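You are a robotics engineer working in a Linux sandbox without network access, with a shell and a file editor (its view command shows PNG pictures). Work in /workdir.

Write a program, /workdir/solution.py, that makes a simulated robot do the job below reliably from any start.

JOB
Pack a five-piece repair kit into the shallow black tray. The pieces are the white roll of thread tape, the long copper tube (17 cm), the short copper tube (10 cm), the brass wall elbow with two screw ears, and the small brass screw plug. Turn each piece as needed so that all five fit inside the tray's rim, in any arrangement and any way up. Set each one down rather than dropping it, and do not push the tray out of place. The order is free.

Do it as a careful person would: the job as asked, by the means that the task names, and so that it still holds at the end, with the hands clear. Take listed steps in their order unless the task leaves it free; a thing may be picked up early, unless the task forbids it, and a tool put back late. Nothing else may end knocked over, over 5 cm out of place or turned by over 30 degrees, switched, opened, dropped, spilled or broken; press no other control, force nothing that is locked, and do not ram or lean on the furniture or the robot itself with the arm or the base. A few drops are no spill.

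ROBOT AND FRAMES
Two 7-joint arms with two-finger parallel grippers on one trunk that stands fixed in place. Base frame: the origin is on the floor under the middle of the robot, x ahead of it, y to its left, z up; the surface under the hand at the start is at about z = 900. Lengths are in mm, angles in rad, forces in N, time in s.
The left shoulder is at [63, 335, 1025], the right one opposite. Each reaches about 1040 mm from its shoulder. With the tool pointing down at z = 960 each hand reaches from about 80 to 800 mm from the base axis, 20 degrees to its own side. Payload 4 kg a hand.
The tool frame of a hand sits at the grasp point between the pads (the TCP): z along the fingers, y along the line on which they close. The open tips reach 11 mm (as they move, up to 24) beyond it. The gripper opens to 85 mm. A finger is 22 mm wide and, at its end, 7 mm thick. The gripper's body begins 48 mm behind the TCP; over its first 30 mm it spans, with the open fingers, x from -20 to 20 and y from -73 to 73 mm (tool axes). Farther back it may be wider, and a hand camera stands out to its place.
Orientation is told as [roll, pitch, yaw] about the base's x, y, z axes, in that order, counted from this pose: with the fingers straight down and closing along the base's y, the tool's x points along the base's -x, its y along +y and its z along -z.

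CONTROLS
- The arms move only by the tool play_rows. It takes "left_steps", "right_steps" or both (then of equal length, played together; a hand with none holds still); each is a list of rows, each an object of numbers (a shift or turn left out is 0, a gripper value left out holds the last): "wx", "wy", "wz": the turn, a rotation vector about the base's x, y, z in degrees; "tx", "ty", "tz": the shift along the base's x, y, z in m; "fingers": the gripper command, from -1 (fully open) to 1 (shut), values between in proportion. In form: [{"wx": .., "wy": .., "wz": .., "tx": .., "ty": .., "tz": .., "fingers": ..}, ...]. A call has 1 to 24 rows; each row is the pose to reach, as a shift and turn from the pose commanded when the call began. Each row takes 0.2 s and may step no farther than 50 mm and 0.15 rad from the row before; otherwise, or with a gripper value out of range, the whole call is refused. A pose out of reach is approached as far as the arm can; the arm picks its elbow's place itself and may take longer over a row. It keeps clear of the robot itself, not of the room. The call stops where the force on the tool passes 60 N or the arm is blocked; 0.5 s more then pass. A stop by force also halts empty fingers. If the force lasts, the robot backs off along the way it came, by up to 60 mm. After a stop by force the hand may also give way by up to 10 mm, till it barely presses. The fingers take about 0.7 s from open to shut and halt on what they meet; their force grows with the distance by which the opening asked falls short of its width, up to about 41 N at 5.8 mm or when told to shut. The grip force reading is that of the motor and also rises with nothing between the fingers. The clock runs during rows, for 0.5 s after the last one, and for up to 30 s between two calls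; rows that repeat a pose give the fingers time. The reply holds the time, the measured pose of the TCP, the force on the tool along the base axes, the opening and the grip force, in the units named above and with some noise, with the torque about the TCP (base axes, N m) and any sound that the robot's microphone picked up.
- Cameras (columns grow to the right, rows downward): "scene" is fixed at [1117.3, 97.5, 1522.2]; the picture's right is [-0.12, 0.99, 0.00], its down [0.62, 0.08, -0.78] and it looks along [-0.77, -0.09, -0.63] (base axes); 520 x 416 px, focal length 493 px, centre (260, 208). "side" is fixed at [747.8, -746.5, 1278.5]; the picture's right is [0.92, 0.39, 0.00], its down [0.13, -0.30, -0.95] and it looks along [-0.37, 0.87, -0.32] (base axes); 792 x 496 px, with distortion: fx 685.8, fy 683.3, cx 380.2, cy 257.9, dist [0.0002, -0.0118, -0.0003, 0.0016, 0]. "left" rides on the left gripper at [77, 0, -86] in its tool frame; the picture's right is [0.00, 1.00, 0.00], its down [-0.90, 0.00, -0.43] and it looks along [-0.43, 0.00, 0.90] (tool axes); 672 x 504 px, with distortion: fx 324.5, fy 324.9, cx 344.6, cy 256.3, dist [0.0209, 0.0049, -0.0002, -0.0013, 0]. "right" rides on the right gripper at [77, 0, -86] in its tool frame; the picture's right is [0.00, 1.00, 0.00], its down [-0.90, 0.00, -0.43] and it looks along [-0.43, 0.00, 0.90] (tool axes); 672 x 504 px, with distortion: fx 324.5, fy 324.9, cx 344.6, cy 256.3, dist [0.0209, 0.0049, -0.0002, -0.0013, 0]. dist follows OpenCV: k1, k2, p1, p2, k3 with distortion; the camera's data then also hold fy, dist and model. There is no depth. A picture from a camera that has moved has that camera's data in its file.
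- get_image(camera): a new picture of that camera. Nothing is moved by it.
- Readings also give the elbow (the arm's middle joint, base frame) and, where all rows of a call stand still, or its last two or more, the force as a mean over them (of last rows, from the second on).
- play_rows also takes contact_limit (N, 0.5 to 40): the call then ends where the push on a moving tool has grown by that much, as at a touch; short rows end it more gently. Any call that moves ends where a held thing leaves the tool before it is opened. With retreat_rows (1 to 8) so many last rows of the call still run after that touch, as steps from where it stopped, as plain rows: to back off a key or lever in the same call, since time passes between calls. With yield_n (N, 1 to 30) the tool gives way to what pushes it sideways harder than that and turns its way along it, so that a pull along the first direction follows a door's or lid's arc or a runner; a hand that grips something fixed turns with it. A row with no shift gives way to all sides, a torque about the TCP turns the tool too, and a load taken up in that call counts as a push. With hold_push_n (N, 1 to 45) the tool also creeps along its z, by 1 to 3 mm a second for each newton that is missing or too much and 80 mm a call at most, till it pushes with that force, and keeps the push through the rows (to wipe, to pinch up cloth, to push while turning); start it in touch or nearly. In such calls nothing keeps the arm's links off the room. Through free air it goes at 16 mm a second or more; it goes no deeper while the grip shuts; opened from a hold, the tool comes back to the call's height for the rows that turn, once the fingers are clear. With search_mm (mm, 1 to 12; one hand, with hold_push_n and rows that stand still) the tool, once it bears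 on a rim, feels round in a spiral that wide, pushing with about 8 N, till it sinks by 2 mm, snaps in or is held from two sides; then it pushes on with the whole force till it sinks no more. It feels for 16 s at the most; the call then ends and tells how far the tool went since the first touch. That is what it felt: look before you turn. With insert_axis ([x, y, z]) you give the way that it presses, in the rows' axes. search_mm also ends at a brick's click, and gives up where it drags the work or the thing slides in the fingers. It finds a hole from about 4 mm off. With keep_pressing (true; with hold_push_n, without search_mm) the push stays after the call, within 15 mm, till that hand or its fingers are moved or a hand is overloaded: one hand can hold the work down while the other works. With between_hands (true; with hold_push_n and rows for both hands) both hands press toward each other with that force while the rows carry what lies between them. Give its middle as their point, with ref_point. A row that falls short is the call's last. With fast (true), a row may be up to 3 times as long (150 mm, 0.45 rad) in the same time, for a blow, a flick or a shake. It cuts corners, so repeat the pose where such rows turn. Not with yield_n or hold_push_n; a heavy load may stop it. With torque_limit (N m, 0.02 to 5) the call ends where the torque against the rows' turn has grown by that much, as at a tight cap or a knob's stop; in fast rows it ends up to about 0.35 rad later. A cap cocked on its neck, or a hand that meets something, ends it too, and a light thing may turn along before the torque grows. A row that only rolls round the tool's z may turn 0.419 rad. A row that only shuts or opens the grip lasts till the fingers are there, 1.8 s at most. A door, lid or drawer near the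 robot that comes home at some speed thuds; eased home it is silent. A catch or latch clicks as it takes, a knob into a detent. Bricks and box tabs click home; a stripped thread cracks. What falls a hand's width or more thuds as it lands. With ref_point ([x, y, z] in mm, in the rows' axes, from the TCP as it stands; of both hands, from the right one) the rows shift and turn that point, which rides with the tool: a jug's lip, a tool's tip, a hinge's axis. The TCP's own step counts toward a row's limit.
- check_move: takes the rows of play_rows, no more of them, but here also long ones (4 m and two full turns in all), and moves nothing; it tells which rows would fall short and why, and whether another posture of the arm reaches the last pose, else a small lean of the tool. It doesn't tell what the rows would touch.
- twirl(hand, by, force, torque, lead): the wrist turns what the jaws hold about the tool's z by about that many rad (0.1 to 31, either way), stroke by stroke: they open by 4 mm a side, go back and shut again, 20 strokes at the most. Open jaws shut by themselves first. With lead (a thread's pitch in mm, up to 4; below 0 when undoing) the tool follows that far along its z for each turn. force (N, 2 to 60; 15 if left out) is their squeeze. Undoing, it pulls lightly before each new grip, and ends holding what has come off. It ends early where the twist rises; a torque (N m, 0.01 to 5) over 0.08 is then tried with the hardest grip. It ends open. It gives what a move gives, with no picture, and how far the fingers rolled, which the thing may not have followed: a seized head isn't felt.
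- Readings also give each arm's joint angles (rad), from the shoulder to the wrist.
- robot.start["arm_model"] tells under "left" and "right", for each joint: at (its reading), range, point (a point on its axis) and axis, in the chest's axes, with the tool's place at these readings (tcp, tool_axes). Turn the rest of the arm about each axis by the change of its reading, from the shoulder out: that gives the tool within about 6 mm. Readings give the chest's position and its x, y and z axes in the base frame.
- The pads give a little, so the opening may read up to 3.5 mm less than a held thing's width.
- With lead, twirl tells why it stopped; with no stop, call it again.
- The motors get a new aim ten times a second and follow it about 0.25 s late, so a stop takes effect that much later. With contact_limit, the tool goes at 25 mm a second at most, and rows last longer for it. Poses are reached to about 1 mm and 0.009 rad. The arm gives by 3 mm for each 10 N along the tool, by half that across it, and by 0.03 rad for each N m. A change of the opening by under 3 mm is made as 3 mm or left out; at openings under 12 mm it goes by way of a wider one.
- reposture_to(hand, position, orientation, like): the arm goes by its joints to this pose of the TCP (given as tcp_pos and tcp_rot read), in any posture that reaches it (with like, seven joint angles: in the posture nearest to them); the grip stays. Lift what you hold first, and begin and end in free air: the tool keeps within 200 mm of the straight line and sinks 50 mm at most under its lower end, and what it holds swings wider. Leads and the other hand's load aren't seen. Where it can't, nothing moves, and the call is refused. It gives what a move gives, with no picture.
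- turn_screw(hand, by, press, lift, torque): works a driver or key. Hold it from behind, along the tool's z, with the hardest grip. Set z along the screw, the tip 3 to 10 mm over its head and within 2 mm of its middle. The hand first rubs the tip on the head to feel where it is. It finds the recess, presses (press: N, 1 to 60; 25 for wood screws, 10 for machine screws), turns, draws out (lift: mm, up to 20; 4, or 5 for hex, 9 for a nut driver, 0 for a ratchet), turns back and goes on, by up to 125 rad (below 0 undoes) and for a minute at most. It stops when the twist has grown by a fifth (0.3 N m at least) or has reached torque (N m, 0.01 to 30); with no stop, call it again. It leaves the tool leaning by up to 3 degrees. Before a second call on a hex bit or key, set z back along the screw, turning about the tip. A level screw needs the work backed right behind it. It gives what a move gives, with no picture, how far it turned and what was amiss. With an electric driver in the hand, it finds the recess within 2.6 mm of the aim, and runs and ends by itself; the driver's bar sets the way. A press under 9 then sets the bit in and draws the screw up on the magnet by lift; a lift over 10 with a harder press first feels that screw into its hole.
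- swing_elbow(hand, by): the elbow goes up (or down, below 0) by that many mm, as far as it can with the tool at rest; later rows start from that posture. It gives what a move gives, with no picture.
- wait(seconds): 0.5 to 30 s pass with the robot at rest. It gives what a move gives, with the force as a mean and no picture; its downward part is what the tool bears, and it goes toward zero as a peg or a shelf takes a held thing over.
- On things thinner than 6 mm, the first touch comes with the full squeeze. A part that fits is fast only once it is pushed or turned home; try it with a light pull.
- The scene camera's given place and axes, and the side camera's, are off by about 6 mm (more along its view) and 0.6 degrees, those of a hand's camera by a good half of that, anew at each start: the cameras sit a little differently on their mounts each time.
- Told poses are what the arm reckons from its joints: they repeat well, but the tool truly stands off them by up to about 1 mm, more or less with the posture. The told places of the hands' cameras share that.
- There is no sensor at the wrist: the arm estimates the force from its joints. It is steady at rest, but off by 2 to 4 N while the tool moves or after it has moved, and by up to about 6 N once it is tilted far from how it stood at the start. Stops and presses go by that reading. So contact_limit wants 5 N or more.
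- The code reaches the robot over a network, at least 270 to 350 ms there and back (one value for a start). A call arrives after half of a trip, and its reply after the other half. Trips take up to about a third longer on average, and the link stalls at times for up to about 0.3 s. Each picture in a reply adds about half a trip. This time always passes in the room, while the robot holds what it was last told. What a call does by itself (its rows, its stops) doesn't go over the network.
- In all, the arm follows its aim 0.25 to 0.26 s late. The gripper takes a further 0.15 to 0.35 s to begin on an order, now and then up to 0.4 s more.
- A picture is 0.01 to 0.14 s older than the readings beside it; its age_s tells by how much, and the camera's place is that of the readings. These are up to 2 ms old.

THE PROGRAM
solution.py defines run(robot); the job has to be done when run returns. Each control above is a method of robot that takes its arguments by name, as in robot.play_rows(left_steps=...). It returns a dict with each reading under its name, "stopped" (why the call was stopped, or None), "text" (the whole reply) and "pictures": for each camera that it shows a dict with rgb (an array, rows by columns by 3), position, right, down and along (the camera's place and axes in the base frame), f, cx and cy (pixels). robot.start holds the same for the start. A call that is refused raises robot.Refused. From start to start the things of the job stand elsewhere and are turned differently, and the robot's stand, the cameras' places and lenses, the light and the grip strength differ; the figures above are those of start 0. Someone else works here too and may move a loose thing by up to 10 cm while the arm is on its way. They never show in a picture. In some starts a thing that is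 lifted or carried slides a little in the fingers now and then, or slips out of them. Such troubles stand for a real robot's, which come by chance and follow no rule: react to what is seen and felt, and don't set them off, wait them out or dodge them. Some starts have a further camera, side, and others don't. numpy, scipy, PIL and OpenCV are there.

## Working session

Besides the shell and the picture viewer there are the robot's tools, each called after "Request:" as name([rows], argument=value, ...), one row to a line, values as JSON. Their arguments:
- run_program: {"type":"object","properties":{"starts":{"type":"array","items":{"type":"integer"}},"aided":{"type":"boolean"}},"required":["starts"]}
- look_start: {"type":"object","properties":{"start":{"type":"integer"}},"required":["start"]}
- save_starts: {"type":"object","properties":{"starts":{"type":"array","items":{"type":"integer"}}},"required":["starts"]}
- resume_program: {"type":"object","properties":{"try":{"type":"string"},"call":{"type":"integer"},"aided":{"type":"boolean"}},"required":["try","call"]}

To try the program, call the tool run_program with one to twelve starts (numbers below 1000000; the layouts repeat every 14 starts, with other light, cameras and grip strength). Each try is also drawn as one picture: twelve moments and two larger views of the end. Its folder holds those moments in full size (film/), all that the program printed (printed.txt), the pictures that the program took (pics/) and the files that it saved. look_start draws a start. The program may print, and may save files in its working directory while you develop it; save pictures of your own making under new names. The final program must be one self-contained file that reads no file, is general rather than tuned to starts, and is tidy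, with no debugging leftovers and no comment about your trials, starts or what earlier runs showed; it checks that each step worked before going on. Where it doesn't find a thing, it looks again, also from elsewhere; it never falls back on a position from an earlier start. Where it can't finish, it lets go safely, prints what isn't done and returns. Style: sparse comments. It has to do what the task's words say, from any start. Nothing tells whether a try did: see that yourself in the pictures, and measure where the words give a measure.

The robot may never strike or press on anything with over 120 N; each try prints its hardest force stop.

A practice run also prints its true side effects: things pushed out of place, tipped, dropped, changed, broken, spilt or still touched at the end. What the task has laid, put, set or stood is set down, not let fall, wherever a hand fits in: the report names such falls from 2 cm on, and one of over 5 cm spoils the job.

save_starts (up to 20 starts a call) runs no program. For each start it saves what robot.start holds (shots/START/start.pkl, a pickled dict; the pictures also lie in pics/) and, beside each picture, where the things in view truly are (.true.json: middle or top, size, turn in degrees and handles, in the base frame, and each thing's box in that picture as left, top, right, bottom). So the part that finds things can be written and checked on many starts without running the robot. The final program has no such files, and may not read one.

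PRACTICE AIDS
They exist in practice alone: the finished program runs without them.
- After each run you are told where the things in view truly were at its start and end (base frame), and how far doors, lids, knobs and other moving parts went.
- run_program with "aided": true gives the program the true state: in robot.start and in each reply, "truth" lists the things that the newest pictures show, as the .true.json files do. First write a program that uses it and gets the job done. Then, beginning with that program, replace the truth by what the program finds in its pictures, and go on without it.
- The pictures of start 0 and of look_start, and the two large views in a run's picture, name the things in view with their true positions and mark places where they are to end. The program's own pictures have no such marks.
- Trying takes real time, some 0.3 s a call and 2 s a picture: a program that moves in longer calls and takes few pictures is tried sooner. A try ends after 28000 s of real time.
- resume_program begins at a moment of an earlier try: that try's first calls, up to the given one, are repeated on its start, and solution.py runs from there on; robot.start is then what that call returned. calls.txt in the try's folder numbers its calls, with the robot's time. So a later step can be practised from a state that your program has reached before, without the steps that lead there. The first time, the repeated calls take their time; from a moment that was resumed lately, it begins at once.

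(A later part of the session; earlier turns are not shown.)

```bash
cd /workdir && cat src/a_head.py src/b_view.py src/c_things.py
```

```text
"""Pack the five pieces of the repair kit into the black tray.

The hand cameras survey the bench in stereo pairs. Each piece is then looked at closely, carried low to its
place in the tray, felt down and looked at again.

Lengths are in mm, angles in rad. Poses of things are 4 x 4 matrices in the base frame.
"""
import functools
import itertools
from dataclasses import dataclass

import cv2
import numpy as np
from scipy.ndimage import binary_fill_holes
from scipy.optimize import least_squares, minimize
from scipy.spatial import ConvexHull, cKDTree
from scipy.spatial.transform import Rotation

NOMINAL_BENCH = 900.0
WORK_AREA = ((160, -800), (1100, 800))
TOOL_DOWN = np.diag([-1.0, 1.0, -1.0])
CAMERA, SIGHT = np.array([77.0, 0.0, -86.0]), np.array([-0.43, 0.0, 0.9])


class Setback(Exception):
    """A step didn't work out."""


# ---------------------------------------------------------------- geometry

def frame(position=(0, 0, 0), rotvec=(0, 0, 0)):
    pose = np.eye(4)
    pose[:3, :3] = cv2.Rodrigues(np.array(rotvec, float))[0]
    pose[:3, 3] = position
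    return pose


def flat_frame(x, y, z, yaw):
    return frame((x, y, z), (0, 0, yaw))


def tool_frame(aim):
    """The tool's pose for (x, y, z, yaw, pitch); pitch leans the fingers to the camera's side."""
    pose = flat_frame(*aim[:4]) @ frame(rotvec=(0, aim[4], 0))
    pose[:3, :3] = pose[:3, :3] @ TOOL_DOWN
    return pose


def moved(pose, points):
    return points @ pose[:3, :3].T + pose[:3, 3]


def heading(vector):
    return np.arctan2(vector[1], vector[0])


def wrapped(angle, period=2 * np.pi):
    return (angle + period / 2) % period - period / 2


def safe_arccos(value):
    return np.arccos(np.clip(value, -1, 1))


def ramp(values, low, high):
    return np.clip((values - low) / (high - low), 0, 1)


def box(xs, ys, zs):
    return np.array(list(itertools.product(xs, ys, zs)), float)


def ring(radius, z, sides=24, phase=0.0):
    angles = phase + np.arange(sides) * 2 * np.pi / sides
    return np.c_[radius * np.cos(angles), radius * np.sin(angles), np.full(sides, z)]


def prism(radius, z0, z1, sides=24, phase=0.0):
    return np.r_[ring(radius, z0, sides, phase), ring(radius, z1, sides, phase)]


def skin(parts, spacing):
    """Points spread over the surfaces of convex parts."""
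    points = []
    for part in parts:
        for a, b, c in part[ConvexHull(part).simplices]:
            n = int(np.linalg.norm([b - a, c - a, c - b], axis=1).max() / spacing) + 1
            i, j = np.triu_indices(n + 1)
            points.append(a + np.outer(i, b - a) / n + np.outer(j - i, c - a) / n)
    points = np.concatenate(points)
    return points[np.unique(np.round(points / spacing * 1.5), axis=0, return_index=True)[1]]


def tip_depth(gap):
    """How far the fingertips reach beyond the TCP."""
    return np.sqrt(57.5 ** 2 - (gap / 2 - 5.5) ** 2) - 33.0


def finger_parts(gap):
    y, tip = gap / 2, tip_depth(gap)
    parts = [box((-11, 11), (y, y + 7), (tip - 38, tip)),
             box((-11, 11), (y, y + 13), (tip - 44, tip - 6)),
             np.r_[box((-14, 14), (y, y + 13), [tip - 39]), box((-14, 14), (y, y + 32), [tip - 47])],
             np.r_[box((-19, 19), (y, y + 32), [tip - 47]), box((-20, 20), (2, 66 + y / 6), (-80, -98))]]
    return parts + [part * (1, -1, 1) for part in parts] + [box((-20, 20), (-38, 38), (-100, -49))]


@functools.lru_cache(None)
def hand_points(gap):
    wrist = [prism(40, -330, -98, 12), box((-56, -35), (-19, 19), (-126, -84)),
             box((35, 102), (-16, 16), (-126, -80)), box((30, 80), (-50, 50), (-180, -124))]
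    fingers = finger_parts(gap)
    return np.r_[skin(fingers[:2] + fingers[4:6], 4.0), skin(fingers, 9.0), np.concatenate(fingers), skin(wrist, 18.0)]


# ---------------------------------------------------------------- pictures

def disc(radius):
    return cv2.getStructuringElement(cv2.MORPH_ELLIPSE, (2 * radius + 1, 2 * radius + 1))


def fill_hull(image, pixels, value):
    corners = np.round(np.clip(pixels, -20000, 20000) * 16).astype(np.int32)
    cv2.fillConvexPoly(image, cv2.convexHull(corners), value, shift=4)


def nearest_index(cells, shape):
    return tuple(np.clip(cells[..., k] + 0.5, 0, shape[k] - 1).astype(int) for k in (0, 1))


def sample(image, pixels):
    return cv2.remap(image, pixels[None].astype(np.float32), None, cv2.INTER_LINEAR)[0]


def masked_sum(image, mask):
    return float(image.sum()) if mask is None else cv2.mean(image, mask)[0] * cv2.countNonZero(mask)


class Grid:
    """A level raster; its rows run along x and its columns along y."""

    def __init__(self, low, high, cell):
        self.low, self.cell = np.array(low, float), cell
        self.shape = tuple(np.ceil((np.array(high) - self.low) / cell).astype(int))

    def to_world(self, cells):
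        return self.low + np.asarray(cells) * self.cell

    def to_cells(self, points):
        return (points[..., :2] - self.low) / self.cell

    def index(self, points):
        return nearest_index(self.to_cells(points), self.shape)

    def paint(self, image, points, value):
        fill_hull(image, self.to_cells(points)[:, ::-1], float(value))


class View:
    """A hand camera's picture, freed of distortion.

    fix is shared by all views of one arm: the arm's offset (3), the camera's shift (3) and turn (3).
    slack is this view's own shift and turn.
    """

    def __init__(self, picture, tool, gap, fix):
        self.told_tool, self.gap, self.fix, self.slack = tool, gap, fix, np.zeros(6)
        self.told = np.eye(4)
        self.told[:3] = np.array([picture[k] for k in ('right', 'down', 'along', 'position')]).T
        self.lens = np.array([[picture['f'], 0, picture['cx']],
                              [0, picture.get('fy', picture['f']), picture['cy']], [0, 0, 1]])
        dist = np.array(picture.get('dist', np.zeros(5)), float)
        self.shape = picture['rgb'].shape[:2]
        maps = cv2.initUndistortRectifyMap(self.lens, dist, None, self.lens, self.shape[::-1], cv2.CV_32FC1)
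        self.rgb = cv2.remap(picture['rgb'], *maps, cv2.INTER_CUBIC, borderMode=cv2.BORDER_REPLICATE)
        self.gray = cv2.cvtColor(self.rgb, cv2.COLOR_RGB2GRAY).astype(np.float32)
        self.soft = cv2.GaussianBlur(self.gray, (0, 0), 0.7)
        self.chroma = -np.diff(np.log(cv2.GaussianBlur(self.rgb.astype(np.float32), (0, 0), 0.7) + 10), axis=2)
        self.place()
        self.level = np.percentile(self.soft[self.clear], 80)

    def corrected(self, fix, slack):
        tool = frame(fix[:3]) @ self.told_tool @ frame(slack[:3], slack[3:])
        return tool, tool @ np.linalg.inv(self.told_tool) @ self.told @ frame(fix[3:6], fix[6:])

    def place(self):
        """Take over the corrections and mask the fingers."""
        self.tool, self.pose = self.corrected(self.fix, self.slack)
        self.matrix = self.lens @ np.linalg.inv(self.pose)[:3]
        hand = self.silhouette([moved(self.tool, part) for part in finger_parts(self.gap)])
        self.clear = cv2.dilate(hand, disc(3)) == 0
        self.clear[:4] = self.clear[-4:] = self.clear[:, :4] = self.clear[:, -4:] = False

    def project(self, points):
        pixels = moved(self.matrix, points)
        return pixels[:, :2] / np.maximum(pixels[:, 2:], 10.0)

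    def rays(self, pixels):
        return np.c_[pixels, np.ones(len(pixels))] @ np.linalg.inv(self.lens).T

    def index(self, points):
        return nearest_index(self.project(points)[:, ::-1], self.shape)

    def distance(self, points):
        return np.linalg.norm(points - self.pose[:3, 3], axis=-1)

    def silhouette(self, parts):
        mask = np.zeros(self.shape, np.uint8)
        for part in parts:
            fill_hull(mask, self.project(part), 1)
        return mask

    def from_above(self, image, grid, z, border=0):
        """The image as it falls on the level z."""
        cells = np.array([[0, grid.cell, grid.low[0]], [grid.cell, 0, grid.low[1]], [0, 0, z], [0, 0, 1]])
        return cv2.warpPerspective(image, self.matrix @ cells, grid.shape[::-1], borderValue=border,
                                   flags=cv2.INTER_LINEAR | cv2.WARP_INVERSE_MAP)

    def covers(self, grid, z):
        return self.from_above(self.clear.view(np.uint8), grid, z) > 0

    def texture(self, grid, z):
        """Fine detail on the level z, and where that is in sight."""
        image = self.from_above(self.soft, grid, z)
        detail = cv2.GaussianBlur(image, (0, 0), 0.7) - cv2.GaussianBlur(image, (0, 0), 2.5)
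        return detail, cv2.erode(self.covers(grid, z).astype(np.uint8), disc(4)) > 0


def colour_cast(views):
    """The bench's chroma (log R/G, log G/B) in these views of one camera."""
    grid = Grid(*WORK_AREA, 8.0)
    return np.median(np.concatenate([view.from_above(view.chroma, grid, NOMINAL_BENCH)[view.covers(grid, NOMINAL_BENCH)]
                                     for view in views]), axis=0)


def hit_level(camera, rays, z):
    rays = rays @ camera[:3, :3].T
    return camera[:3, 3] + rays * ((z - camera[2, 3]) / rays[:, 2:])


def match_texture(a, b, reach, half=14):
    """Cells of two (detail, in sight) rasters that show the same spots."""
    both = cv2.erode((a[1] & b[1]).astype(np.uint8), np.ones((2 * half + 1,) * 2), borderValue=0)
    edge = half + reach
    both[:edge] = both[-edge - 1:] = both[:, :edge] = both[:, -edge - 1:] = 0
    found = []
    for r, c in np.argwhere(both[::20, ::20]) * 20:
        fit = cv2.matchTemplate(b[0][r - edge:r + edge + 1, c - edge:c + edge + 1],
                                a[0][r - half:r + half + 1, c - half:c + half + 1], cv2.TM_CCOEFF_NORMED)
        i, j = np.unravel_index(fit.argmax(), fit.shape)
        if fit[i, j] < 0.6 or not (0 < i < 2 * reach and 0 < j < 2 * reach):
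            continue
        slope = np.array([fit[i + 1, j] - fit[i - 1, j], fit[i, j + 1] - fit[i, j - 1]]) / 2
        twist = (fit[i + 1, j + 1] + fit[i - 1, j - 1] - fit[i + 1, j - 1] - fit[i - 1, j + 1]) / 4
        curve = np.array([[2 * fit[i, j] - fit[i + 1, j] - fit[i - 1, j], -twist],
                          [-twist, 2 * fit[i, j] - fit[i, j + 1] - fit[i, j - 1]]])
        if np.linalg.eigvalsh(curve)[0] > 0.08:
            found.append([(r, c), (r + i - reach, c + j - reach) + np.linalg.solve(curve, slope)])
    return np.array(found).reshape(-1, 2, 2)


def calibrate(views, fixes):
    """Correct the arms and cameras until all views agree on the bench. Returns its height."""
    grid = Grid(*WORK_AREA, 1.25)
    arm_of = [next(k for k, fix in enumerate(fixes) if fix is view.fix) for view in views]
    spread = np.r_[np.tile([1.5, 1.5, 0.5, 3, 3, 3, 0.006, 0.006, 0.006], len(fixes)),
                   np.tile([0.4, 0.4, 0.4, 0.001, 0.001, 0.001], len(views)), 1.5]

    def unpack(x):
        x = x * spread
        return x[:9 * len(fixes)].reshape(-1, 9), x[9 * len(fixes):-1].reshape(-1, 6), NOMINAL_BENCH + x[-1]

    def misfit(x):
        fix, slack, level = unpack(x)
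        ends = np.empty((len(rays), 2))
        for view, arm, own, rows in zip(views, arm_of, slack, rows_of):
            ends[rows] = hit_level(view.corrected(fix[arm], own)[1], rays[rows], level)[:, :2]
        gaps = (ends[::2] - ends[1::2]).ravel() / tolerance
        return np.r_[np.sign(gaps) * np.sqrt(np.log1p(gaps ** 2)), x]

    state, bench = np.zeros(len(spread)), NOMINAL_BENCH
    for reach, tolerance in ((16, 2.0), (4, 0.5)):
        textures = [view.texture(grid, bench) for view in views]
        rays, source = [], []
        for pair in itertools.combinations(range(len(views)), 2):
            spots = grid.to_world(match_texture(textures[pair[0]], textures[pair[1]], reach))
            if len(spots) >= 8:
                spots = np.dstack([spots, np.full((len(spots), 2), bench)])[::len(spots) // 60 + 1]
                rays.append(np.hstack([views[k].rays(views[k].project(spots[:, n])) for n, k in enumerate(pair)]))
                source += pair * len(spots)
        if not rays:
            break
        rays = np.concatenate(rays).reshape(-1, 3)
        rows_of = [np.flatnonzero(np.array(source) == k) for k in range(len(views))]
        state = least_squares(misfit, state, max_nfev=15, ftol=1e-4).x
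        fix, slack, bench = unpack(state)
        for shared, new in zip(fixes, fix):
            shared[:] = new
        for view, own in zip(views, slack):
            view.slack = own
            view.place()
    return bench


def stereo_points(a, b):
    """Surface points seen in two views that were taken side by side."""
    if (b.pose[:3, 3] - a.pose[:3, 3]) @ a.pose[:3, 0] < 0:
        a, b = b, a
    base = b.pose[:3, 3] - a.pose[:3, 3]
    right = base / np.linalg.norm(base)
    down = np.cross(a.pose[:3, 2], right)
    down /= np.linalg.norm(down)
    axes = np.array([right, down, np.cross(right, down)])
    span = 144
    lens = a.lens + np.array([[0, 0, span], [0, 0, 0], [0, 0, 0]])
    size = (a.shape[1] + span, a.shape[0])
    details, masks = [], []
    for view in (a, b):
        warp = lens @ axes @ view.pose[:3, :3] @ np.linalg.inv(view.lens)
        image = cv2.warpPerspective(np.sqrt(view.gray), warp, size, borderMode=cv2.BORDER_REPLICATE)
        details.append(cv2.GaussianBlur(image, (0, 0), 0.7) - cv2.GaussianBlur(image, (0, 0), 3))
        masks.append(cv2.warpPerspective(view.clear.astype(np.uint8), warp, size, flags=cv2.INTER_NEAREST))
    matcher = cv2.StereoSGBM_create(0, span, 5, 200, 2000, disp12MaxDiff=1, uniquenessRatio=10,
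                                    speckleWindowSize=60, speckleRange=1, mode=cv2.STEREO_SGBM_MODE_HH4)
    shift = matcher.compute(*[np.clip(128 + 60 * d, 0, 255).astype(np.uint8) for d in details]) / np.float32(16)
    rows, columns = np.indices(shift.shape, np.float32)
    other, in_sight = [cv2.remap(image, columns - shift, rows, cv2.INTER_LINEAR) for image in (details[1], masks[1])]
    left, right = [cv2.Sobel(d, cv2.CV_32F, 1, 0, scale=1 / 8) for d in (details[0], other)]
    agreement = cv2.blur(left * right, (7, 7)) / (cv2.blur(left ** 2 + right ** 2, (7, 7)) / 2 + 1e-4)
    good = (shift > 4) & (masks[0] > 0) & (in_sight > 0) & (agreement > 0.6)
    finer = cv2.blur((left + right) * (other - details[0]), (7, 7)) / (cv2.blur((left + right) ** 2, (7, 7)) / 2 + 1e-4)
    shift += np.clip(finer, -0.5, 0.5)
    patches = np.where(good, shift * 16, -16).astype(np.int16)
    cv2.filterSpeckles(patches, -16, 120, 16)
    good = patches > 0
    rays = np.c_[columns[good], rows[good], np.ones(good.sum())] @ np.linalg.inv(lens).T
    return a.pose[:3, 3] + rays @ axes * (lens[0, 0] * np.linalg.norm(base) / shift[good])[:, None]


# ---------------------------------------------------------------- the pieces and the tray

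SLIDE = (0, 1, 5)
FREE = (0, 1, 2, 3, 4, 5)


def climb(score, pose, freedoms, step, size, rounds=2):
    """Raise score(pose) by those shifts (0-2) and turns (3-5) that freedoms names."""
    def varied(x):
        change = np.zeros(6)
        change[list(freedoms)] = x
        new = frame(pose[:3, 3] + change[:3], change[3:] / size)
< truncated lines 352-369 >
...st.argmax(), best.shape)
        peaks.append((*grid.to_world((row, column)), list(templates)[responses[:, row, column].argmax()]))
        cv2.circle(best, (int(column), int(row)), int(apart / grid.cell), 0, -1)
    return peaks


def bar_template(length, width, yaw, border, cell):
    """Responds with 1 to a rectangle that has an empty border."""
    half = int((np.hypot(length, width) / 2 + 1.5 * border) / cell)
    x, y = np.mgrid[-half:half + 1, -half:half + 1] * cell
    outside = np.maximum(np.abs(x * np.cos(yaw) + y * np.sin(yaw)) - length / 2,
                         np.abs(y * np.cos(yaw) - x * np.sin(yaw)) - width / 2)
    inner, outer = (outside < 0) & (outside > -2 * border), (outside >= 0) & (outside < border)
    return (inner / inner.sum() - outer / outer.sum()).astype(np.float32)


def mosaic(views, images, grid, z):
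    weights = [view.covers(grid, z) for view in views]
    total = sum(view.from_above(image, grid, z) * weight for view, image, weight in zip(views, images, weights))
    return (total / np.maximum(sum(weights), 1)).astype(np.float32)


class Piece:
    """A rigid piece made of convex parts. Its origin is its centre of mass.

    pose is where it was last known to be; found tells that it is still believed to be there, and seen that
    it has been looked at since it was last let go: in the tray (set_down) or on the bench (set_aside).
    It is gripped at one of grip_offsets from its middle, or failing that at one of spare_offsets.
    """
    grip_offsets, spare_offsets = (0,), (-5, 5)
    beyond_ends = ()

    def __init__(self, name, parts, centre=(0, 0, 0)):
        self.name = name
        self.parts = [part - centre for part in parts]
        self.corners = np.concatenate(self.parts)
        self.points = np.r_[self.corners, skin(self.parts, 2.0)]
        self.sparse = np.r_[self.corners, skin(self.parts, 4.0)]
        self.size = np.linalg.norm(self.corners, axis=1).max()
        self.rests = [np.eye(4)]
        self.pose, self.found, self.seen, self.leans = None, False, False, False
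        self.set_down, self.set_aside, self.tries = False, False, 0

    def height_of_origin(self, pose):
        return -(self.corners @ pose[2, :3]).min()

    def laid(self, rest, x, y, yaw, support):
        return flat_frame(x, y, support + self.height_of_origin(rest), yaw) @ rest

    def parts_at(self, pose):
        return [moved(pose, part) for part in self.parts]

    def draw(self, view, pose, corner, shape):
        mask = np.zeros(shape, np.uint8)
        for part in self.parts_at(pose):
            fill_hull(mask, view.project(part) - corner, 1)
        return mask


class Evidence:
    """What some views show round a piece's likely pose; the pixels of other pieces don't count."""

    def __init__(self, piece, views, pose, others=()):
        self.piece, self.windows = piece, []
        points, ranked = moved(pose, piece.sparse), []
        for view in views:
            taken = view.silhouette([part for other in others for part in other.parts_at(other.pose)])
            counts = view.clear & (cv2.dilate(taken, disc(2)) == 0)
            share, scale = counts[view.index(points)].mean(), view.lens[0, 0] / view.distance(pose[:3, 3])
            if share > 0.2 and scale > 0.5:
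                ranked.append((share, scale, counts, view))
        ranked = sorted(ranked, key=lambda entry: -entry[0] ** 3 * entry[1])[:4]
        self.in_sight, self.scale = ranked[0][:2] if ranked else (0.0, 0.0)
        for _, scale, counts, view in ranked:
            rows, columns = view.index(points)
            corner = np.maximum(np.array([columns.min(), rows.min()]) - int(30 * scale), 0)
            window = np.s_[corner[1]:rows.max() + int(30 * scale), corner[0]:columns.max() + int(30 * scale)]
            counts = counts[window].astype(np.float32)
            match = piece.colour(view, window, pose).astype(np.float32) * counts
            self.windows.append((view, corner, match, counts, scale))

    def overlap(self, pose, border=None):
        """Intersection over union of outline and colour, within border mm of the outline."""
        common = union = 1e-6
        for view, corner, match, counts, scale in self.windows:
            mask = self.piece.draw(view, pose, corner, match.shape)
            near = None if border is None else cv2.dilate(mask, disc(int(border * scale)))
            both = masked_sum(match, mask)
            common += both
            union += masked_sum(counts, mask) + masked_sum(match, near) - both
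        return common / union if union > 20 else 0.0

    def quality(self, pose):
        """The overlap, less the colour found where the piece has to have ended."""
        surplus = [np.mean([sample(match, view.project(moved(pose, end)) - corner).mean()
                            for view, corner, match, *_ in self.windows] or [0]) for end in self.piece.beyond_ends]
        return self.overlap(pose, border=8) - 0.5 * max(surplus, default=0)

    def coverage(self, pose):
        """The share of the outline that has the piece's colour."""
        masks = [(self.piece.draw(view, pose, corner, match.shape), match, counts)
                 for view, corner, match, counts, _ in self.windows]
        return sum(masked_sum(match, mask) for mask, match, _ in masks) \
            / (sum(masked_sum(counts, mask) for mask, _, counts in masks) + 1)

    def fit(self, pose, freedoms=SLIDE, step=3.0, rounds=2):
        def agreement(candidate):
            masks = [self.piece.draw(view, candidate, corner, match.shape) for view, corner, match, *_ in self.windows]
            return sum(masked_sum(gain, mask) for gain, mask in zip(gains, masks))

        gains = [2 * match - counts for _, _, match, counts, _ in self.windows]
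        return climb(agreement, pose, freedoms, step, self.piece.size, rounds)


class Tube(Piece):
    grip_offsets = (0, -25, 25)

    def __init__(self, name, length):
        super().__init__(name, [prism(8, -length / 2, length / 2, 16)[:, [2, 0, 1]]])
        self.length = length
        self.spare_offsets = [side * reach for reach in range(length // 2 - 10, 35, -15) for side in (-1, 1)]
        self.beyond_ends = [box(side * (length / 2 + np.arange(10, 26, 4)), (-3, 0, 3), [0]) for side in (-1, 1)]

    @staticmethod
    def colour(view, window=np.s_[:], pose=None):
        red, yellow = np.moveaxis(view.chroma[window], 2, 0)
        match = ramp(red - 0.3 * np.sqrt(np.maximum(yellow, 0.04)), -0.015, 0.03) \
            * ramp(yellow + 0.1 * red, -0.04, 0.0) * ramp(red, 0.7, 0.55)
        brightest = cv2.dilate(view.soft[window] * (match > 0.5), np.ones((31, 31)))
        shine = view.soft[window] / np.maximum(brightest, 0.7 * view.level)
        match = (match * ramp(shine, 0.14, 0.21)).astype(np.float32)
        return np.maximum(match, cv2.morphologyEx(match, cv2.MORPH_CLOSE, disc(4)) * ramp(shine, 0.7, 0.9))

    def guesses(self, views, grid, bench):
        templates = {yaw: bar_template(self.length, 16, yaw, 8, grid.cell) for yaw in np.arange(36) * np.pi / 36}
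        image = mosaic(views, [self.colour(view) for view in views], grid, bench + 10)
        return template_peaks(image, grid, templates, 4, 20)


class Brass(Piece):
    spare_offsets = (-5, 5, -10, 10, -15, 15)

    def __init__(self, name, parts, centre, width):
        super().__init__(name, parts, centre)
        self.width = width
        self.rests = resting_poses(self.corners)

    @staticmethod
    def colour(view, window=np.s_[:], pose=None):
        red, yellow = np.moveaxis(view.chroma[window], 2, 0)
        match = ramp(yellow * np.minimum(view.soft[window] / view.level, 1), 0.07, 0.15) \
            * ramp(0.3 * np.sqrt(np.abs(yellow)) - red, -0.03, 0.01)
        return np.maximum(match, binary_fill_holes(match > 0.5) & (match <= 0.5))

    def guesses(self, views, grid, bench):
        templates = {0.0: bar_template(self.width, self.width, 0, self.width / 2, grid.cell)}
        image = mosaic(views, [self.colour(view) for view in views], grid, bench + 14)
        return template_peaks(image, grid, templates, 4, 20)


def resting_poses(points):
    """The turns that lay a body stably on a face of its hull; the first leaves it upright."""
    hull = ConvexHull(points)
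    downs = [np.array([0.0, 0.0, -1.0])]
    for face in hull.equations[np.argsort(-hull.equations[:, 3])]:
        down = face[:3]
        below_centre = -face[3] * down
        stable = (hull.equations[:, :3] @ below_centre + hull.equations[:, 3]).max() < 0.01
        if stable and max(down @ known for known in downs) < np.cos(0.45):
            downs.append(down)
    return [frame(rotvec=Rotation.align_vectors([(0, 0, -1)], [down])[0].as_rotvec()) for down in downs]


class Tape(Piece):
    """Seen by its white upper face."""

    def __init__(self, name):
        super().__init__(name, [prism(26.3, -7.5, 7.5, 32)])
        self.circles = ring(25, 7.5, 48), ring(11.5, 7.5), ring(18, 7.5)

    def draw(self, view, pose, corner, shape):
        mask = np.zeros(shape, np.uint8)
        for circle, value in zip(self.circles, (1, 0)):
            fill_hull(mask, view.project(moved(pose, circle)) - corner, value)
        return mask

    def colour(self, view, window, pose):
        levels = sample(view.soft * view.clear, view.project(moved(pose, self.circles[2])))
        shaded, white, lit = np.maximum(np.percentile(levels, (15, 70, 90)), 1.0)
        low, high = max(shaded, 0.78 * white), min(lit, 1.12 * white)
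        return ramp(view.soft[window], 0.85 * low, 0.95 * low) * ramp(view.soft[window], 1.15 * high, 1.05 * high) \
            * ramp(np.abs(view.chroma[window]).max(axis=2), 0.2, 0.12)

    def guesses(self, views, grid, bench):
        radius = np.hypot(*np.mgrid[-16:17, -16:17]) * grid.cell
        zones = (radius > 14) & (radius < 23), radius < 9, (radius > 27) & (radius < 32)
        image = mosaic(views, [view.soft for view in views], grid, bench + 16)
        face, hole, around = [cv2.filter2D(image, -1, (zone / zone.sum()).astype(np.float32)) for zone in zones]
        darkest = cv2.erode(cv2.blur(image, (2, 2)), zones[0].astype(np.uint8))
        response = np.minimum(face - hole, face - around) - 0.5 * (face - darkest) + 20
        return template_peaks(response, grid, {0.0: np.ones((1, 1))}, 4, 20)


def make_pieces():
    ears = np.r_[prism(7.6, 0, 3.5, 16) + (22, 0, 0), prism(7.6, 0, 3.5, 16) - (22, 0, 0)]
    boss = np.r_[ring(10, 1), ring(13.5, 25)]
    socket = prism(9.7, 0, 26, 16)[:, [0, 2, 1]] + (0, 0, 11.5)
    hexagon = prism(16, 25, 31.5, 6, np.pi / 2)
    elbow = Brass('elbow', [ears, boss, socket, hexagon], (0, 2.5, 14), 36)
    plug = Brass('plug', [prism(9.5, 0, 14), box((-6.5, 6.5), (-6.5, 6.5), (14, 26))], (0, 0, 11.4), 20)
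    return [Tube('long tube', 170), Tube('short tube', 100), Tape('tape'), elbow, plug]


class Tray:
    """Its origin is the middle of its underside, with x along the long side."""
    INNER, LIP, OUTER = np.array([95.0, 57.5]), np.array([97.9, 60.4]), np.array([102.0, 64.5])
    FLOOR, RIM = 4.0, 22.0
    CLOSE_PROBES, WIDE_PROBES = (-0.9, 0.9, 3.2, 5.0), (-1.3, 2.0, 2.0, 5.4)

    def __init__(self):
        self.pose, self.found = None, False
        along = [np.arange(-half + 10, half - 9, 3.0) for half in self.LIP]
        self.lip = np.array([(u, side * self.LIP[1], self.RIM) for side in (-1, 1) for u in along[0]]
                            + [(side * self.LIP[0], v, self.RIM) for side in (-1, 1) for v in along[1]])
        self.outward = np.c_[np.trunc(self.lip[:, :2] / self.LIP), np.zeros(len(self.lip))]

    def beyond_wall(self, points):
        """How far points lie outside the floor's edge."""
        corner = np.abs(moved(np.linalg.inv(self.pose), np.atleast_2d(points))[:, :2]) - (self.INNER - 4)
        return np.linalg.norm(np.maximum(corner, 0), axis=1) + np.minimum(corner.max(axis=1), 0) - 4

    def steps(self, view, pose, offsets):
        """Per lip point: the rises in brightness between probes that lie offsets outside it, and if they show."""
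        pixels = view.project(moved(pose, np.concatenate([self.lip + self.outward * k for k in offsets])))
        levels = np.log(sample(view.soft, pixels).reshape(len(offsets), -1) + 8)
        in_sight = sample(view.clear.view(np.uint8), pixels).reshape(len(offsets), -1).all(axis=0)
        return np.tanh(2.5 * np.diff(levels, axis=0)) * in_sight, in_sight

    def shows_at(self, view, pose):
        """Whether the view has an edge, of either sign, all along the rim."""
        (lip, _, outer), in_sight = self.steps(view, pose, self.WIDE_PROBES)
        return np.maximum(lip, np.abs(outer)).sum() > 0.65 * in_sight.sum()

    def fit(self, views, pose, reach):
        """The pose refined within reach, the contrast of its rim and the share of that in sight."""
        def rim_contrast(candidate, probes=self.CLOSE_PROBES):
            lip, top, outer = np.hstack([self.steps(view, candidate, probes)[0] for view in views])
            return np.sum(lip - np.abs(top) + 0.5 * outer + np.maximum(np.minimum(lip, outer), 0))

        def rough_contrast(candidate):
            return rim_contrast(candidate, self.WIDE_PROBES)

        def lip_contrast(candidate):
            return sum(self.steps(view, candidate, (-0.7, 0.7))[0].sum() for view in views)

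        def sharpened(start):
            for axis in np.eye(3)[:2]:
                start = max((start @ frame(axis * shift) for shift in np.arange(-4, 4.1, 0.8)), key=rim_contrast)
            return climb(rim_contrast, start, SLIDE, 0.6, 100.0, rounds=1)

        shares = np.array([self.steps(view, pose, (0,))[1].mean() for view in views])
        offsets = np.array([np.linalg.norm(view.pose[:2, 3] - pose[:2, 3]) for view in views])
        best = np.argsort(offsets / 500 - shares)[:4]
        views = [views[k] for k in best]
        if reach:
            shifts = np.arange(-reach, reach + 1, 2.0)
            starts = sorted((pose @ flat_frame(u, v, 0, turn * reach / 300)
                             for u in shifts for v in shifts for turn in (-1, 0, 1)), key=rough_contrast)[-3:]
            starts = [pose] + [climb(rough_contrast, start, SLIDE, 1.0, 100.0) for start in starts]
            pose = max(map(sharpened, starts), key=rim_contrast)
        near = moved(pose, self.lip)
        pose = climb(lambda p: lip_contrast(p) - 2 * np.mean((moved(p, self.lip) - near) ** 2), pose, SLIDE, 0.6, 100.0)
        return pose, rough_contrast(pose) / max(shares[best].sum() * len(self.lip), 30), shares.max()

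    def guesses(self, views, bench):
        grid = Grid(*WORK_AREA, 4.0)
        darkness = [ramp(view.soft / view.level, 0.65, 0.35) for view in views]
        templates = {yaw: bar_template(*2 * self.OUTER, yaw, 14, grid.cell) for yaw in np.arange(60) * np.pi / 60}
        peaks = template_peaks(mosaic(views, darkness, grid, bench + 18), grid, templates, 4, 25)
        return [flat_frame(x, y, bench, yaw) for x, y, yaw in peaks]
```

```bash
cd /workdir && cat src/d_world.py src/e_arm.py
```

```text
# ---------------------------------------------------------------- what is known of the bench

GOOD_MATCH, WEAK_MATCH, GOOD_RIM = 0.68, 0.4, 0.7
TALL = 95.0


def dense(points, count, radius):
    """The points thinned out evenly, without those that have fewer than count neighbours."""
    points = points[np.unique(np.round(points / 1.5) @ (1, 1e3, 1e7), return_index=True)[1]]
    return points[cKDTree(points).query(points, [count])[0][:, 0] < radius]


class World:
    """The pieces, the tray, a cloud of points on all else that stands there, and where bare bench was seen.

    Thin parts that stick out of tall things may not show in the cloud, so the halo holds the space round
    those things that no camera has seen through.
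    """

    def __init__(self):
        self.pieces, self.tray, self.bench = make_pieces(), Tray(), NOMINAL_BENCH
        self.held = None
        self.cloud = self.halo = np.empty((0, 3))
        self.grid = Grid(*WORK_AREA, 4.0)
        self.bare = np.zeros(self.grid.shape, np.uint8)

    def others(self, piece=None):
        return [other for other in self.pieces if other.found and other not in (piece, self.held)]

    def over_tray(self, point):
        return self.tray.found and self.tray.beyond_wall(point)[0] < 0

    def support(self, point):
        return self.bench + Tray.FLOOR * self.over_tray(point)

    def is_inside(self, piece):
        return piece.found and piece.seen and self.tray.found and not piece.leans \
            and self.tray.beyond_wall(moved(piece.pose, piece.corners)).max() < 3.5

    def take_in(self, pairs, more_views=()):
        """Bring everything up to date with some stereo pairs."""
        views = [view for pair in pairs for view in pair] + list(more_views)
        self.find_tray(views)
        for piece in self.pieces:
            if piece.found and piece is not self.held:
                self.follow(piece, views)
        for piece in self.pieces:
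            if not piece.found and piece is not self.held:
                self.search(piece, views)
        for pair in pairs:
            self.scan(*pair)
        self.forget_points_on_known_things()

    def scan(self, a, b):
        points = stereo_points(a, b)
        solid = self.solid_points(points, a, b)
        self.halo = np.r_[self.halo, self.space_round(solid[solid[:, 2] > self.bench + TALL])]
        for view in (a, b):
            depth = np.zeros(view.shape, np.float32)
            depth[view.index(points)] = view.distance(points)
            depth = cv2.morphologyEx(depth, cv2.MORPH_CLOSE, disc(2))
            self.cloud, self.halo = [old[depth[view.index(old)] < view.distance(old) - 8]
                                     for old in (self.cloud, self.halo)]
        self.bare[self.grid.index(points[np.abs(points[:, 2] - self.bench) < 4])] = 1
        self.cloud = dense(np.r_[self.cloud, solid], 8, 5)

    def solid_points(self, points, a, b):
        """Those stereo points that stand out from the bench and are no fringe of a known thing."""
        known = [part for piece in self.others() for part in piece.parts_at(piece.pose)]
        if self.tray.found:
            known.append(moved(self.tray.pose, box(*np.outer(Tray.OUTER, (-1, 1)), (0, Tray.RIM))))
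        fringe = np.any([cv2.dilate(view.silhouette(known), disc(8))[view.index(points)] for view in (a, b)], axis=0)
        noise = 3 + (a.distance(points) / 180) ** 2
        height = points[:, 2] - self.bench
        within = ((points[:, :2] > WORK_AREA[0]) & (points[:, :2] < WORK_AREA[1])).all(axis=1)
        return points[within & (height > np.where(fringe, 55, noise)) & (height < 260)]

    def space_round(self, points):
        points = dense(points, 200, 60)
        layers = np.zeros((*self.grid.shape, 27), np.uint8)
        layers[(*self.grid.index(points), np.round((points[:, 2] - self.bench) / 10).astype(int))] = 1
        cells = np.argwhere(cv2.dilate(layers, disc(11)))
        return np.c_[self.grid.to_world(cells[:, :2]), self.bench + 10 * cells[:, 2]]

    def forget_points_on_known_things(self):
        grid = Grid(*WORK_AREA, 2.0)
        self.cloud = self.cloud[cv2.dilate(self.known_heights(grid), disc(3))[grid.index(self.cloud)] == 0]
        self.bare[self.known_heights(self.grid) > 0] = 1

    def find_tray(self, views):
        tray = self.tray
        if tray.found:
            pose, contrast, in_sight = tray.fit(views, tray.pose, 4)
            if in_sight < 0.8 or min(view.distance(pose[:3, 3]) for view in views) > 400:
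                return
            tray.found = contrast > GOOD_RIM
        if not tray.found:
            fits = [tray.fit(views, guess, 8) for guess in tray.guesses(views, self.bench)]
            pose, contrast, _ = max((fit for fit in fits if fit[2] > 0.6), key=lambda fit: fit[1], default=(None, 0, 0))
            tray.found = contrast > GOOD_RIM
            if tray.found and tray.pose is not None and pose[:3, 0] @ tray.pose[:3, 0] < 0:
                pose = pose @ flat_frame(0, 0, 0, np.pi)
        if tray.found:
            tray.pose = pose

    def follow(self, piece, views):
        evidence = Evidence(piece, views, piece.pose, self.others(piece))
        if evidence.in_sight > 0.75 and evidence.scale > 1.0:
            quality, pose, leans = self.match(piece, evidence, piece.pose)
            if np.linalg.norm((pose - piece.pose)[:3, 3]) > 5:
                quality, pose, leans = self.match(piece, Evidence(piece, views, pose, self.others(piece)), pose)
            piece.found = quality > GOOD_MATCH
            if piece.found:
                piece.pose, piece.leans, piece.seen = pose, leans, True

    def search(self, piece, views):
        matches = []
        for x, y, yaw in piece.guesses(views, Grid(*WORK_AREA, 2.0), self.bench):
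            guess = piece.laid(piece.rests[0], x, y, yaw, self.support((x, y, 0)))
            evidence = Evidence(piece, views, guess, self.others(piece))
            if evidence.in_sight > 0.5:
                pose = self.match(piece, evidence, guess)[1]
                evidence = Evidence(piece, views, pose, self.others(piece))
                if evidence.in_sight > 0.5:
                    matches.append(self.match(piece, evidence, pose))
        quality, pose, leans = max(matches, key=lambda match: match[0], default=(0, None, False))
        if quality > GOOD_MATCH:
            piece.pose, piece.leans, piece.found, piece.seen = pose, leans, True, True
        elif quality > WEAK_MATCH and len(views) > 2:
            piece.pose = pose

    def match(self, piece, evidence, near):
        """The quality and pose of the best fit round a pose, and whether the piece leans or lies on something."""
        x, y, yaw, support = *near[:2, 3], heading(near[:, 0]), self.support(near[:3, 3])
        turns = np.arange(24) * np.pi / 12 if len(piece.rests) > 1 else [0]
        groups = [[piece.laid(rest, x, y, yaw + turn, support) for turn in turns] for rest in piece.rests]
        upright = sorted(groups[0], key=evidence.overlap)[-2:]
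        fallen = sorted(sum(groups[1:], []), key=evidence.overlap)[-5:]
        flat = max((evidence.fit(pose) for pose in upright + fallen),
                   key=lambda pose: evidence.quality(pose) + 0.04 * (pose[2, 2] > 0.99))
        quality = evidence.quality(flat)
        if 0.35 < quality < 0.88 and len(evidence.windows) > 1:
            free = max((evidence.fit(pose, FREE, 6.0, rounds=3) for pose in (flat, near)), key=evidence.quality)
            if evidence.quality(free) > quality + 0.06 and free[2, 3] > flat[2, 3] + 3 \
                    and np.linalg.norm((free - flat)[:3, 3]) < 60 and self.is_propped(piece, free, support):
                return evidence.quality(free), free, True
        return quality, flat, False

    def is_propped(self, piece, pose, support):
        """Whether something stands under the piece that is high enough to hold it in this pose."""
        grid, body = Grid(pose[:2, 3] - 110, pose[:2, 3] + 110, 1.0), moved(pose, piece.sparse)
        prop = self.bench + self.heights(grid, piece)[grid.index(body)].max()
        return prop > support + 5 and support - 4 < body[:, 2].min() < prop + 6

    def known_heights(self, grid, without=None, reserved=()):
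        heights = np.zeros(grid.shape, np.float32)
        if self.tray.pose is not None:
            for half, height in ((Tray.OUTER, Tray.RIM), (Tray.INNER - grid.cell, Tray.FLOOR)):
                grid.paint(heights, moved(self.tray.pose, box(*np.outer(half, (-1, 1)), [0])), height)
        parts = [part for piece in self.others(without) for part in piece.parts_at(piece.pose)]
        for part in sorted(parts + list(reserved), key=lambda part: part[:, 2].max()):
            grid.paint(heights, part, part[:, 2].max() - self.bench)
        return heights

    def heights(self, grid, without=None, reserved=()):
        """The height over the bench of all that stands on it."""
        heights = self.known_heights(grid, without, reserved)
        points = np.r_[self.cloud, self.halo]
        np.maximum.at(heights, grid.index(points), points[:, 2] - self.bench)
        heights[[0, -1]] = heights[:, [0, -1]] = 0
        return heights

    def ground(self):
        return cv2.morphologyEx(self.bare, cv2.MORPH_CLOSE, disc(3)) > 0

    def ceiling(self):
        """How high a thing has to pass over each spot. Unseen spots count as high as their surroundings."""
        heights = self.heights(self.grid)
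        heights = np.maximum(heights, ~self.ground() * np.minimum(cv2.dilate(heights, disc(8)), TALL))
        return self.bench + np.maximum(cv2.dilate(heights, disc(3 if self.held else 4)) + 16, 32)


class Relief:
    """The sideways room at every height round a spot."""
    LEVELS = np.r_[np.arange(5, 60, 3), np.arange(60, 270, 15)]

    def __init__(self, world, centre, without, reach=220, cell=1.0, ground_only=False, reserved=()):
        self.grid, self.bench = Grid(centre[:2] - reach, centre[:2] + reach, cell), world.bench
        heights = world.heights(self.grid, without, reserved)
        if ground_only:
            spots = self.grid.to_world(np.moveaxis(np.indices(self.grid.shape), 0, 2))
            heights = np.maximum(heights, 20 * ~world.ground()[world.grid.index(spots)])
        self.top = self.bench + heights.max() + 20
        self.room = cell * np.minimum([cv2.distanceTransform((heights <= level).view(np.uint8), cv2.DIST_L2, 5)
                                       for level in self.LEVELS], 100)

    def clearance(self, points, shifts=np.zeros((1, 2))):
        """The least room round these points, for each level shift of them."""
        points = points[points[:, 2] < self.top]
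        level = np.maximum(np.searchsorted(self.LEVELS, points[:, 2] - self.bench - 2) - 1, 0)
        return self.room[(level, *self.grid.index(points[:, :2] + shifts[:, None]))].min(axis=1, initial=100)


# ---------------------------------------------------------------- the arms

BASELINE = 50.0


def raised(aim, by):
    return aim + np.array([0, 0, by, 0, 0])


def aside(aim, by):
    return aim + by * np.array([-np.sin(aim[3]), np.cos(aim[3]), 0, 0, 0])


def spaced(corners, step):
    """Aims along straight lines, at most step mm and a matching turn apart."""
    aims, turn = [corners[0]], min(0.02 + step / 200, 0.13)
    for a, b in zip(corners, corners[1:]):
        count = int(max(np.linalg.norm((b - a)[:3]) / step, np.linalg.norm((b - a)[3:]) / turn)) + 1
        aims += list(np.linspace(a, b, count + 1)[1:])
    return np.array(aims)


class Arm:
    """Moves by aims (x, y, z, yaw, pitch), with the yaw counted through as the wrist turns."""
    UPPER, FOREARM, HAND = 420.8, 314.3, 309.5

    def __init__(self, robot, name):
        self.robot, self.name, self.side = robot, name, 1 if name == 'left' else -1
        self.reading = robot.start
        self.shoulder = robot.start['chest position'] + np.dot(robot.start['arm_model'][name]['point'][1],
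                                                               robot.start['chest axes'])
        self.fix, self.cast = np.zeros(9), np.zeros(2)
        self.missed = []

    def read(self, name):
        return np.array(self.reading[f'{self.name}_{name}'])

    @property
    def gap(self):
        return float(self.read('finger_gap'))

    @property
    def told_tool(self):
        return frame(self.read('tcp_pos'), Rotation.from_euler('xyz', self.read('tcp_rot')).as_rotvec()) \
            @ frame(rotvec=(0, np.pi, 0))

    @property
    def aim(self):
        position, (_, pitch, yaw) = self.read('tcp_pos') + self.fix[:3], self.read('tcp_rot')
        rough = self.middle_yaw(position) - self.side * self.read('joint angles')[6]
        return np.r_[position, rough + wrapped(yaw - rough), pitch]

    def middle_yaw(self, position):
        return heading(position[:3] - self.shoulder) + self.side * np.pi

    def unwound(self, aim):
        middle = self.middle_yaw(aim)
        return np.r_[aim[:3], middle + wrapped(aim[3] - middle), aim[4]]

    def slack(self, aim):
        """Roughly how far inside its limits the arm is at an aim, in mm."""
        pointing = np.array([-np.cos(aim[3]) * np.sin(aim[4]), -np.sin(aim[3]) * np.sin(aim[4]), -np.cos(aim[4])])
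        wrist = aim[:3] - self.HAND * pointing - self.shoulder
        stretch = np.linalg.norm(wrist)
        bend = safe_arccos((self.FOREARM ** 2 + stretch ** 2 - self.UPPER ** 2) / (2 * self.FOREARM * stretch))
        slope = np.arcsin(wrist[2] / stretch) - bend
        forearm = np.r_[np.cos(slope) * wrist[:2] / np.linalg.norm(wrist[:2]), np.sin(slope)]
        if any(np.linalg.norm((aim - missed) * (1, 1, 0.2, 60, 100)) < 25 for missed in self.missed):
            return -1.0
        return min(718 - stretch, stretch - 300, 200 * (1.98 - safe_arccos(forearm @ pointing)),
                   100 * (np.pi - 0.45 - abs(aim[3] - self.middle_yaw(aim))))

    def row(self, aim, gap):
        start, goal = self.told_tool, tool_frame(aim)
        shift = (goal[:3, 3] - self.fix[:3] - start[:3, 3]) / 1000
        turn = Rotation.from_matrix(goal[:3, :3] @ start[:3, :3].T).as_rotvec(degrees=True)
        if turn[2] * (aim[3] - self.aim[3]) < -90:
            turn *= 1 - 360 / np.linalg.norm(turn)
        row = dict(zip(('tx', 'ty', 'tz', 'wx', 'wy', 'wz'), map(float, np.r_[shift, turn])))
        return row if gap is None else dict(row, **self.fingers(gap))

    @staticmethod
    def fingers(gap):
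        return {'fingers': float(np.clip(1 - gap / 42.5, -1, 1))}

    def play(self, rows, **options):
        self.reading = self.robot.play_rows(**{f'{self.name}_steps': rows}, **options)
        return self.reading['stopped']

    def reaches(self, aims):
        """Whether the arm, from its present posture, gets through these aims."""
        chosen = np.unique(np.linspace(0, len(aims) - 1, 24).round().astype(int))
        rows = [self.row(aims[k], None) for k in chosen]
        return 'fall short' not in self.robot.check_move(**{f'{self.name}_steps': rows})['text']

    def fresh_posture(self):
        """Keep the tool's pose, but bring the joints near the middles of their ranges."""
        aim = self.aim
        swing, twist = -heading(aim[:3] - self.shoulder), self.middle_yaw(aim) - aim[3]
        like = [float(self.side * swing), 0.3, 0.0, 1.4, 0.0, 1.6, float(self.side * twist)]
        self.reading = self.robot.reposture_to(hand=self.name, position=self.read('tcp_pos').tolist(),
                                               orientation=self.read('tcp_rot').tolist(), like=like)

    def level(self):
        """Take out any roll, which aims can't express."""
        steps = round(abs(self.read('tcp_rot')[0]) / 0.06)
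        if steps:
            row = self.row(self.aim, None)
            self.play([{key: value * (k + 1) / steps for key, value in row.items()} for k in range(steps)])

    def follow(self, aims, gap=None):
        """Go through aims that lie a row apart."""
        self.level()
        for k in range(0, len(aims), 22):
            if self.play([self.row(aim, gap) for aim in aims[k:k + 22]]):
                raise Setback(f"the {self.name} arm stopped: {self.reading['stopped']}")
            if np.linalg.norm((self.aim - aims[k:k + 22][-1]) * (1, 1, 1, 100, 100)) > 7:
                self.missed.append(aims[-1])
                raise Setback(f'the {self.name} arm fell short')

    def go(self, aim, gap=None, step=30.0):
        self.follow(spaced([self.aim, aim], step)[1:], gap)

    def rise_and_follow(self, aims, gap=None):
        """The fingers move only once the hand is up at the first aim."""
        if aims[0, 2] > self.aim[2] + 2:
            self.go(aims[0], step=15.0)
        self.follow(aims[1:], gap)

    def feel_down(self, aim, slow):
        """Line up over an aim and sink to it, the last slow mm gently, or to a touch. Returns the height left.

        The force reading can jump as the arm sets off, so a touch high up counts only when it comes again.
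        """
        stalls = 0
        for _ in range(6):
            before = self.aim
            over, near = raised(aim, before[2] - aim[2]), raised(aim, min(slow, before[2] - aim[2]))
            aims = [*spaced([before, over, near], 4.5)[1:], *spaced([near, aim], 2.1)[1:]]
            touched = self.play([self.row(each, None) for each in aims[:24]], contact_limit=5)
            left = self.aim[2] - aim[2]
            stalls = stalls + 1 if touched and before[2] - self.aim[2] < 2 else 0
            if left < 2.5 or (touched and left < slow - 4) or stalls == 2:
                break
        return left

    def set_fingers(self, gap):
        self.play([self.fingers(gap)])

    def holds(self, width):
        return width - 6 < self.gap < width + 4

    def view_of(self, picture):
        view = View(picture, self.told_tool, self.gap, self.fix)
        view.chroma -= self.cast
        return view

    def look(self):
        return self.view_of(self.robot.get_image(camera=self.name)['pictures'][self.name])

    def look_twice(self):
        """A stereo pair; the second picture is taken BASELINE further along the tool's y."""
        first = self.look()
        self.go(aside(self.aim, BASELINE))
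        return first, self.look()
```

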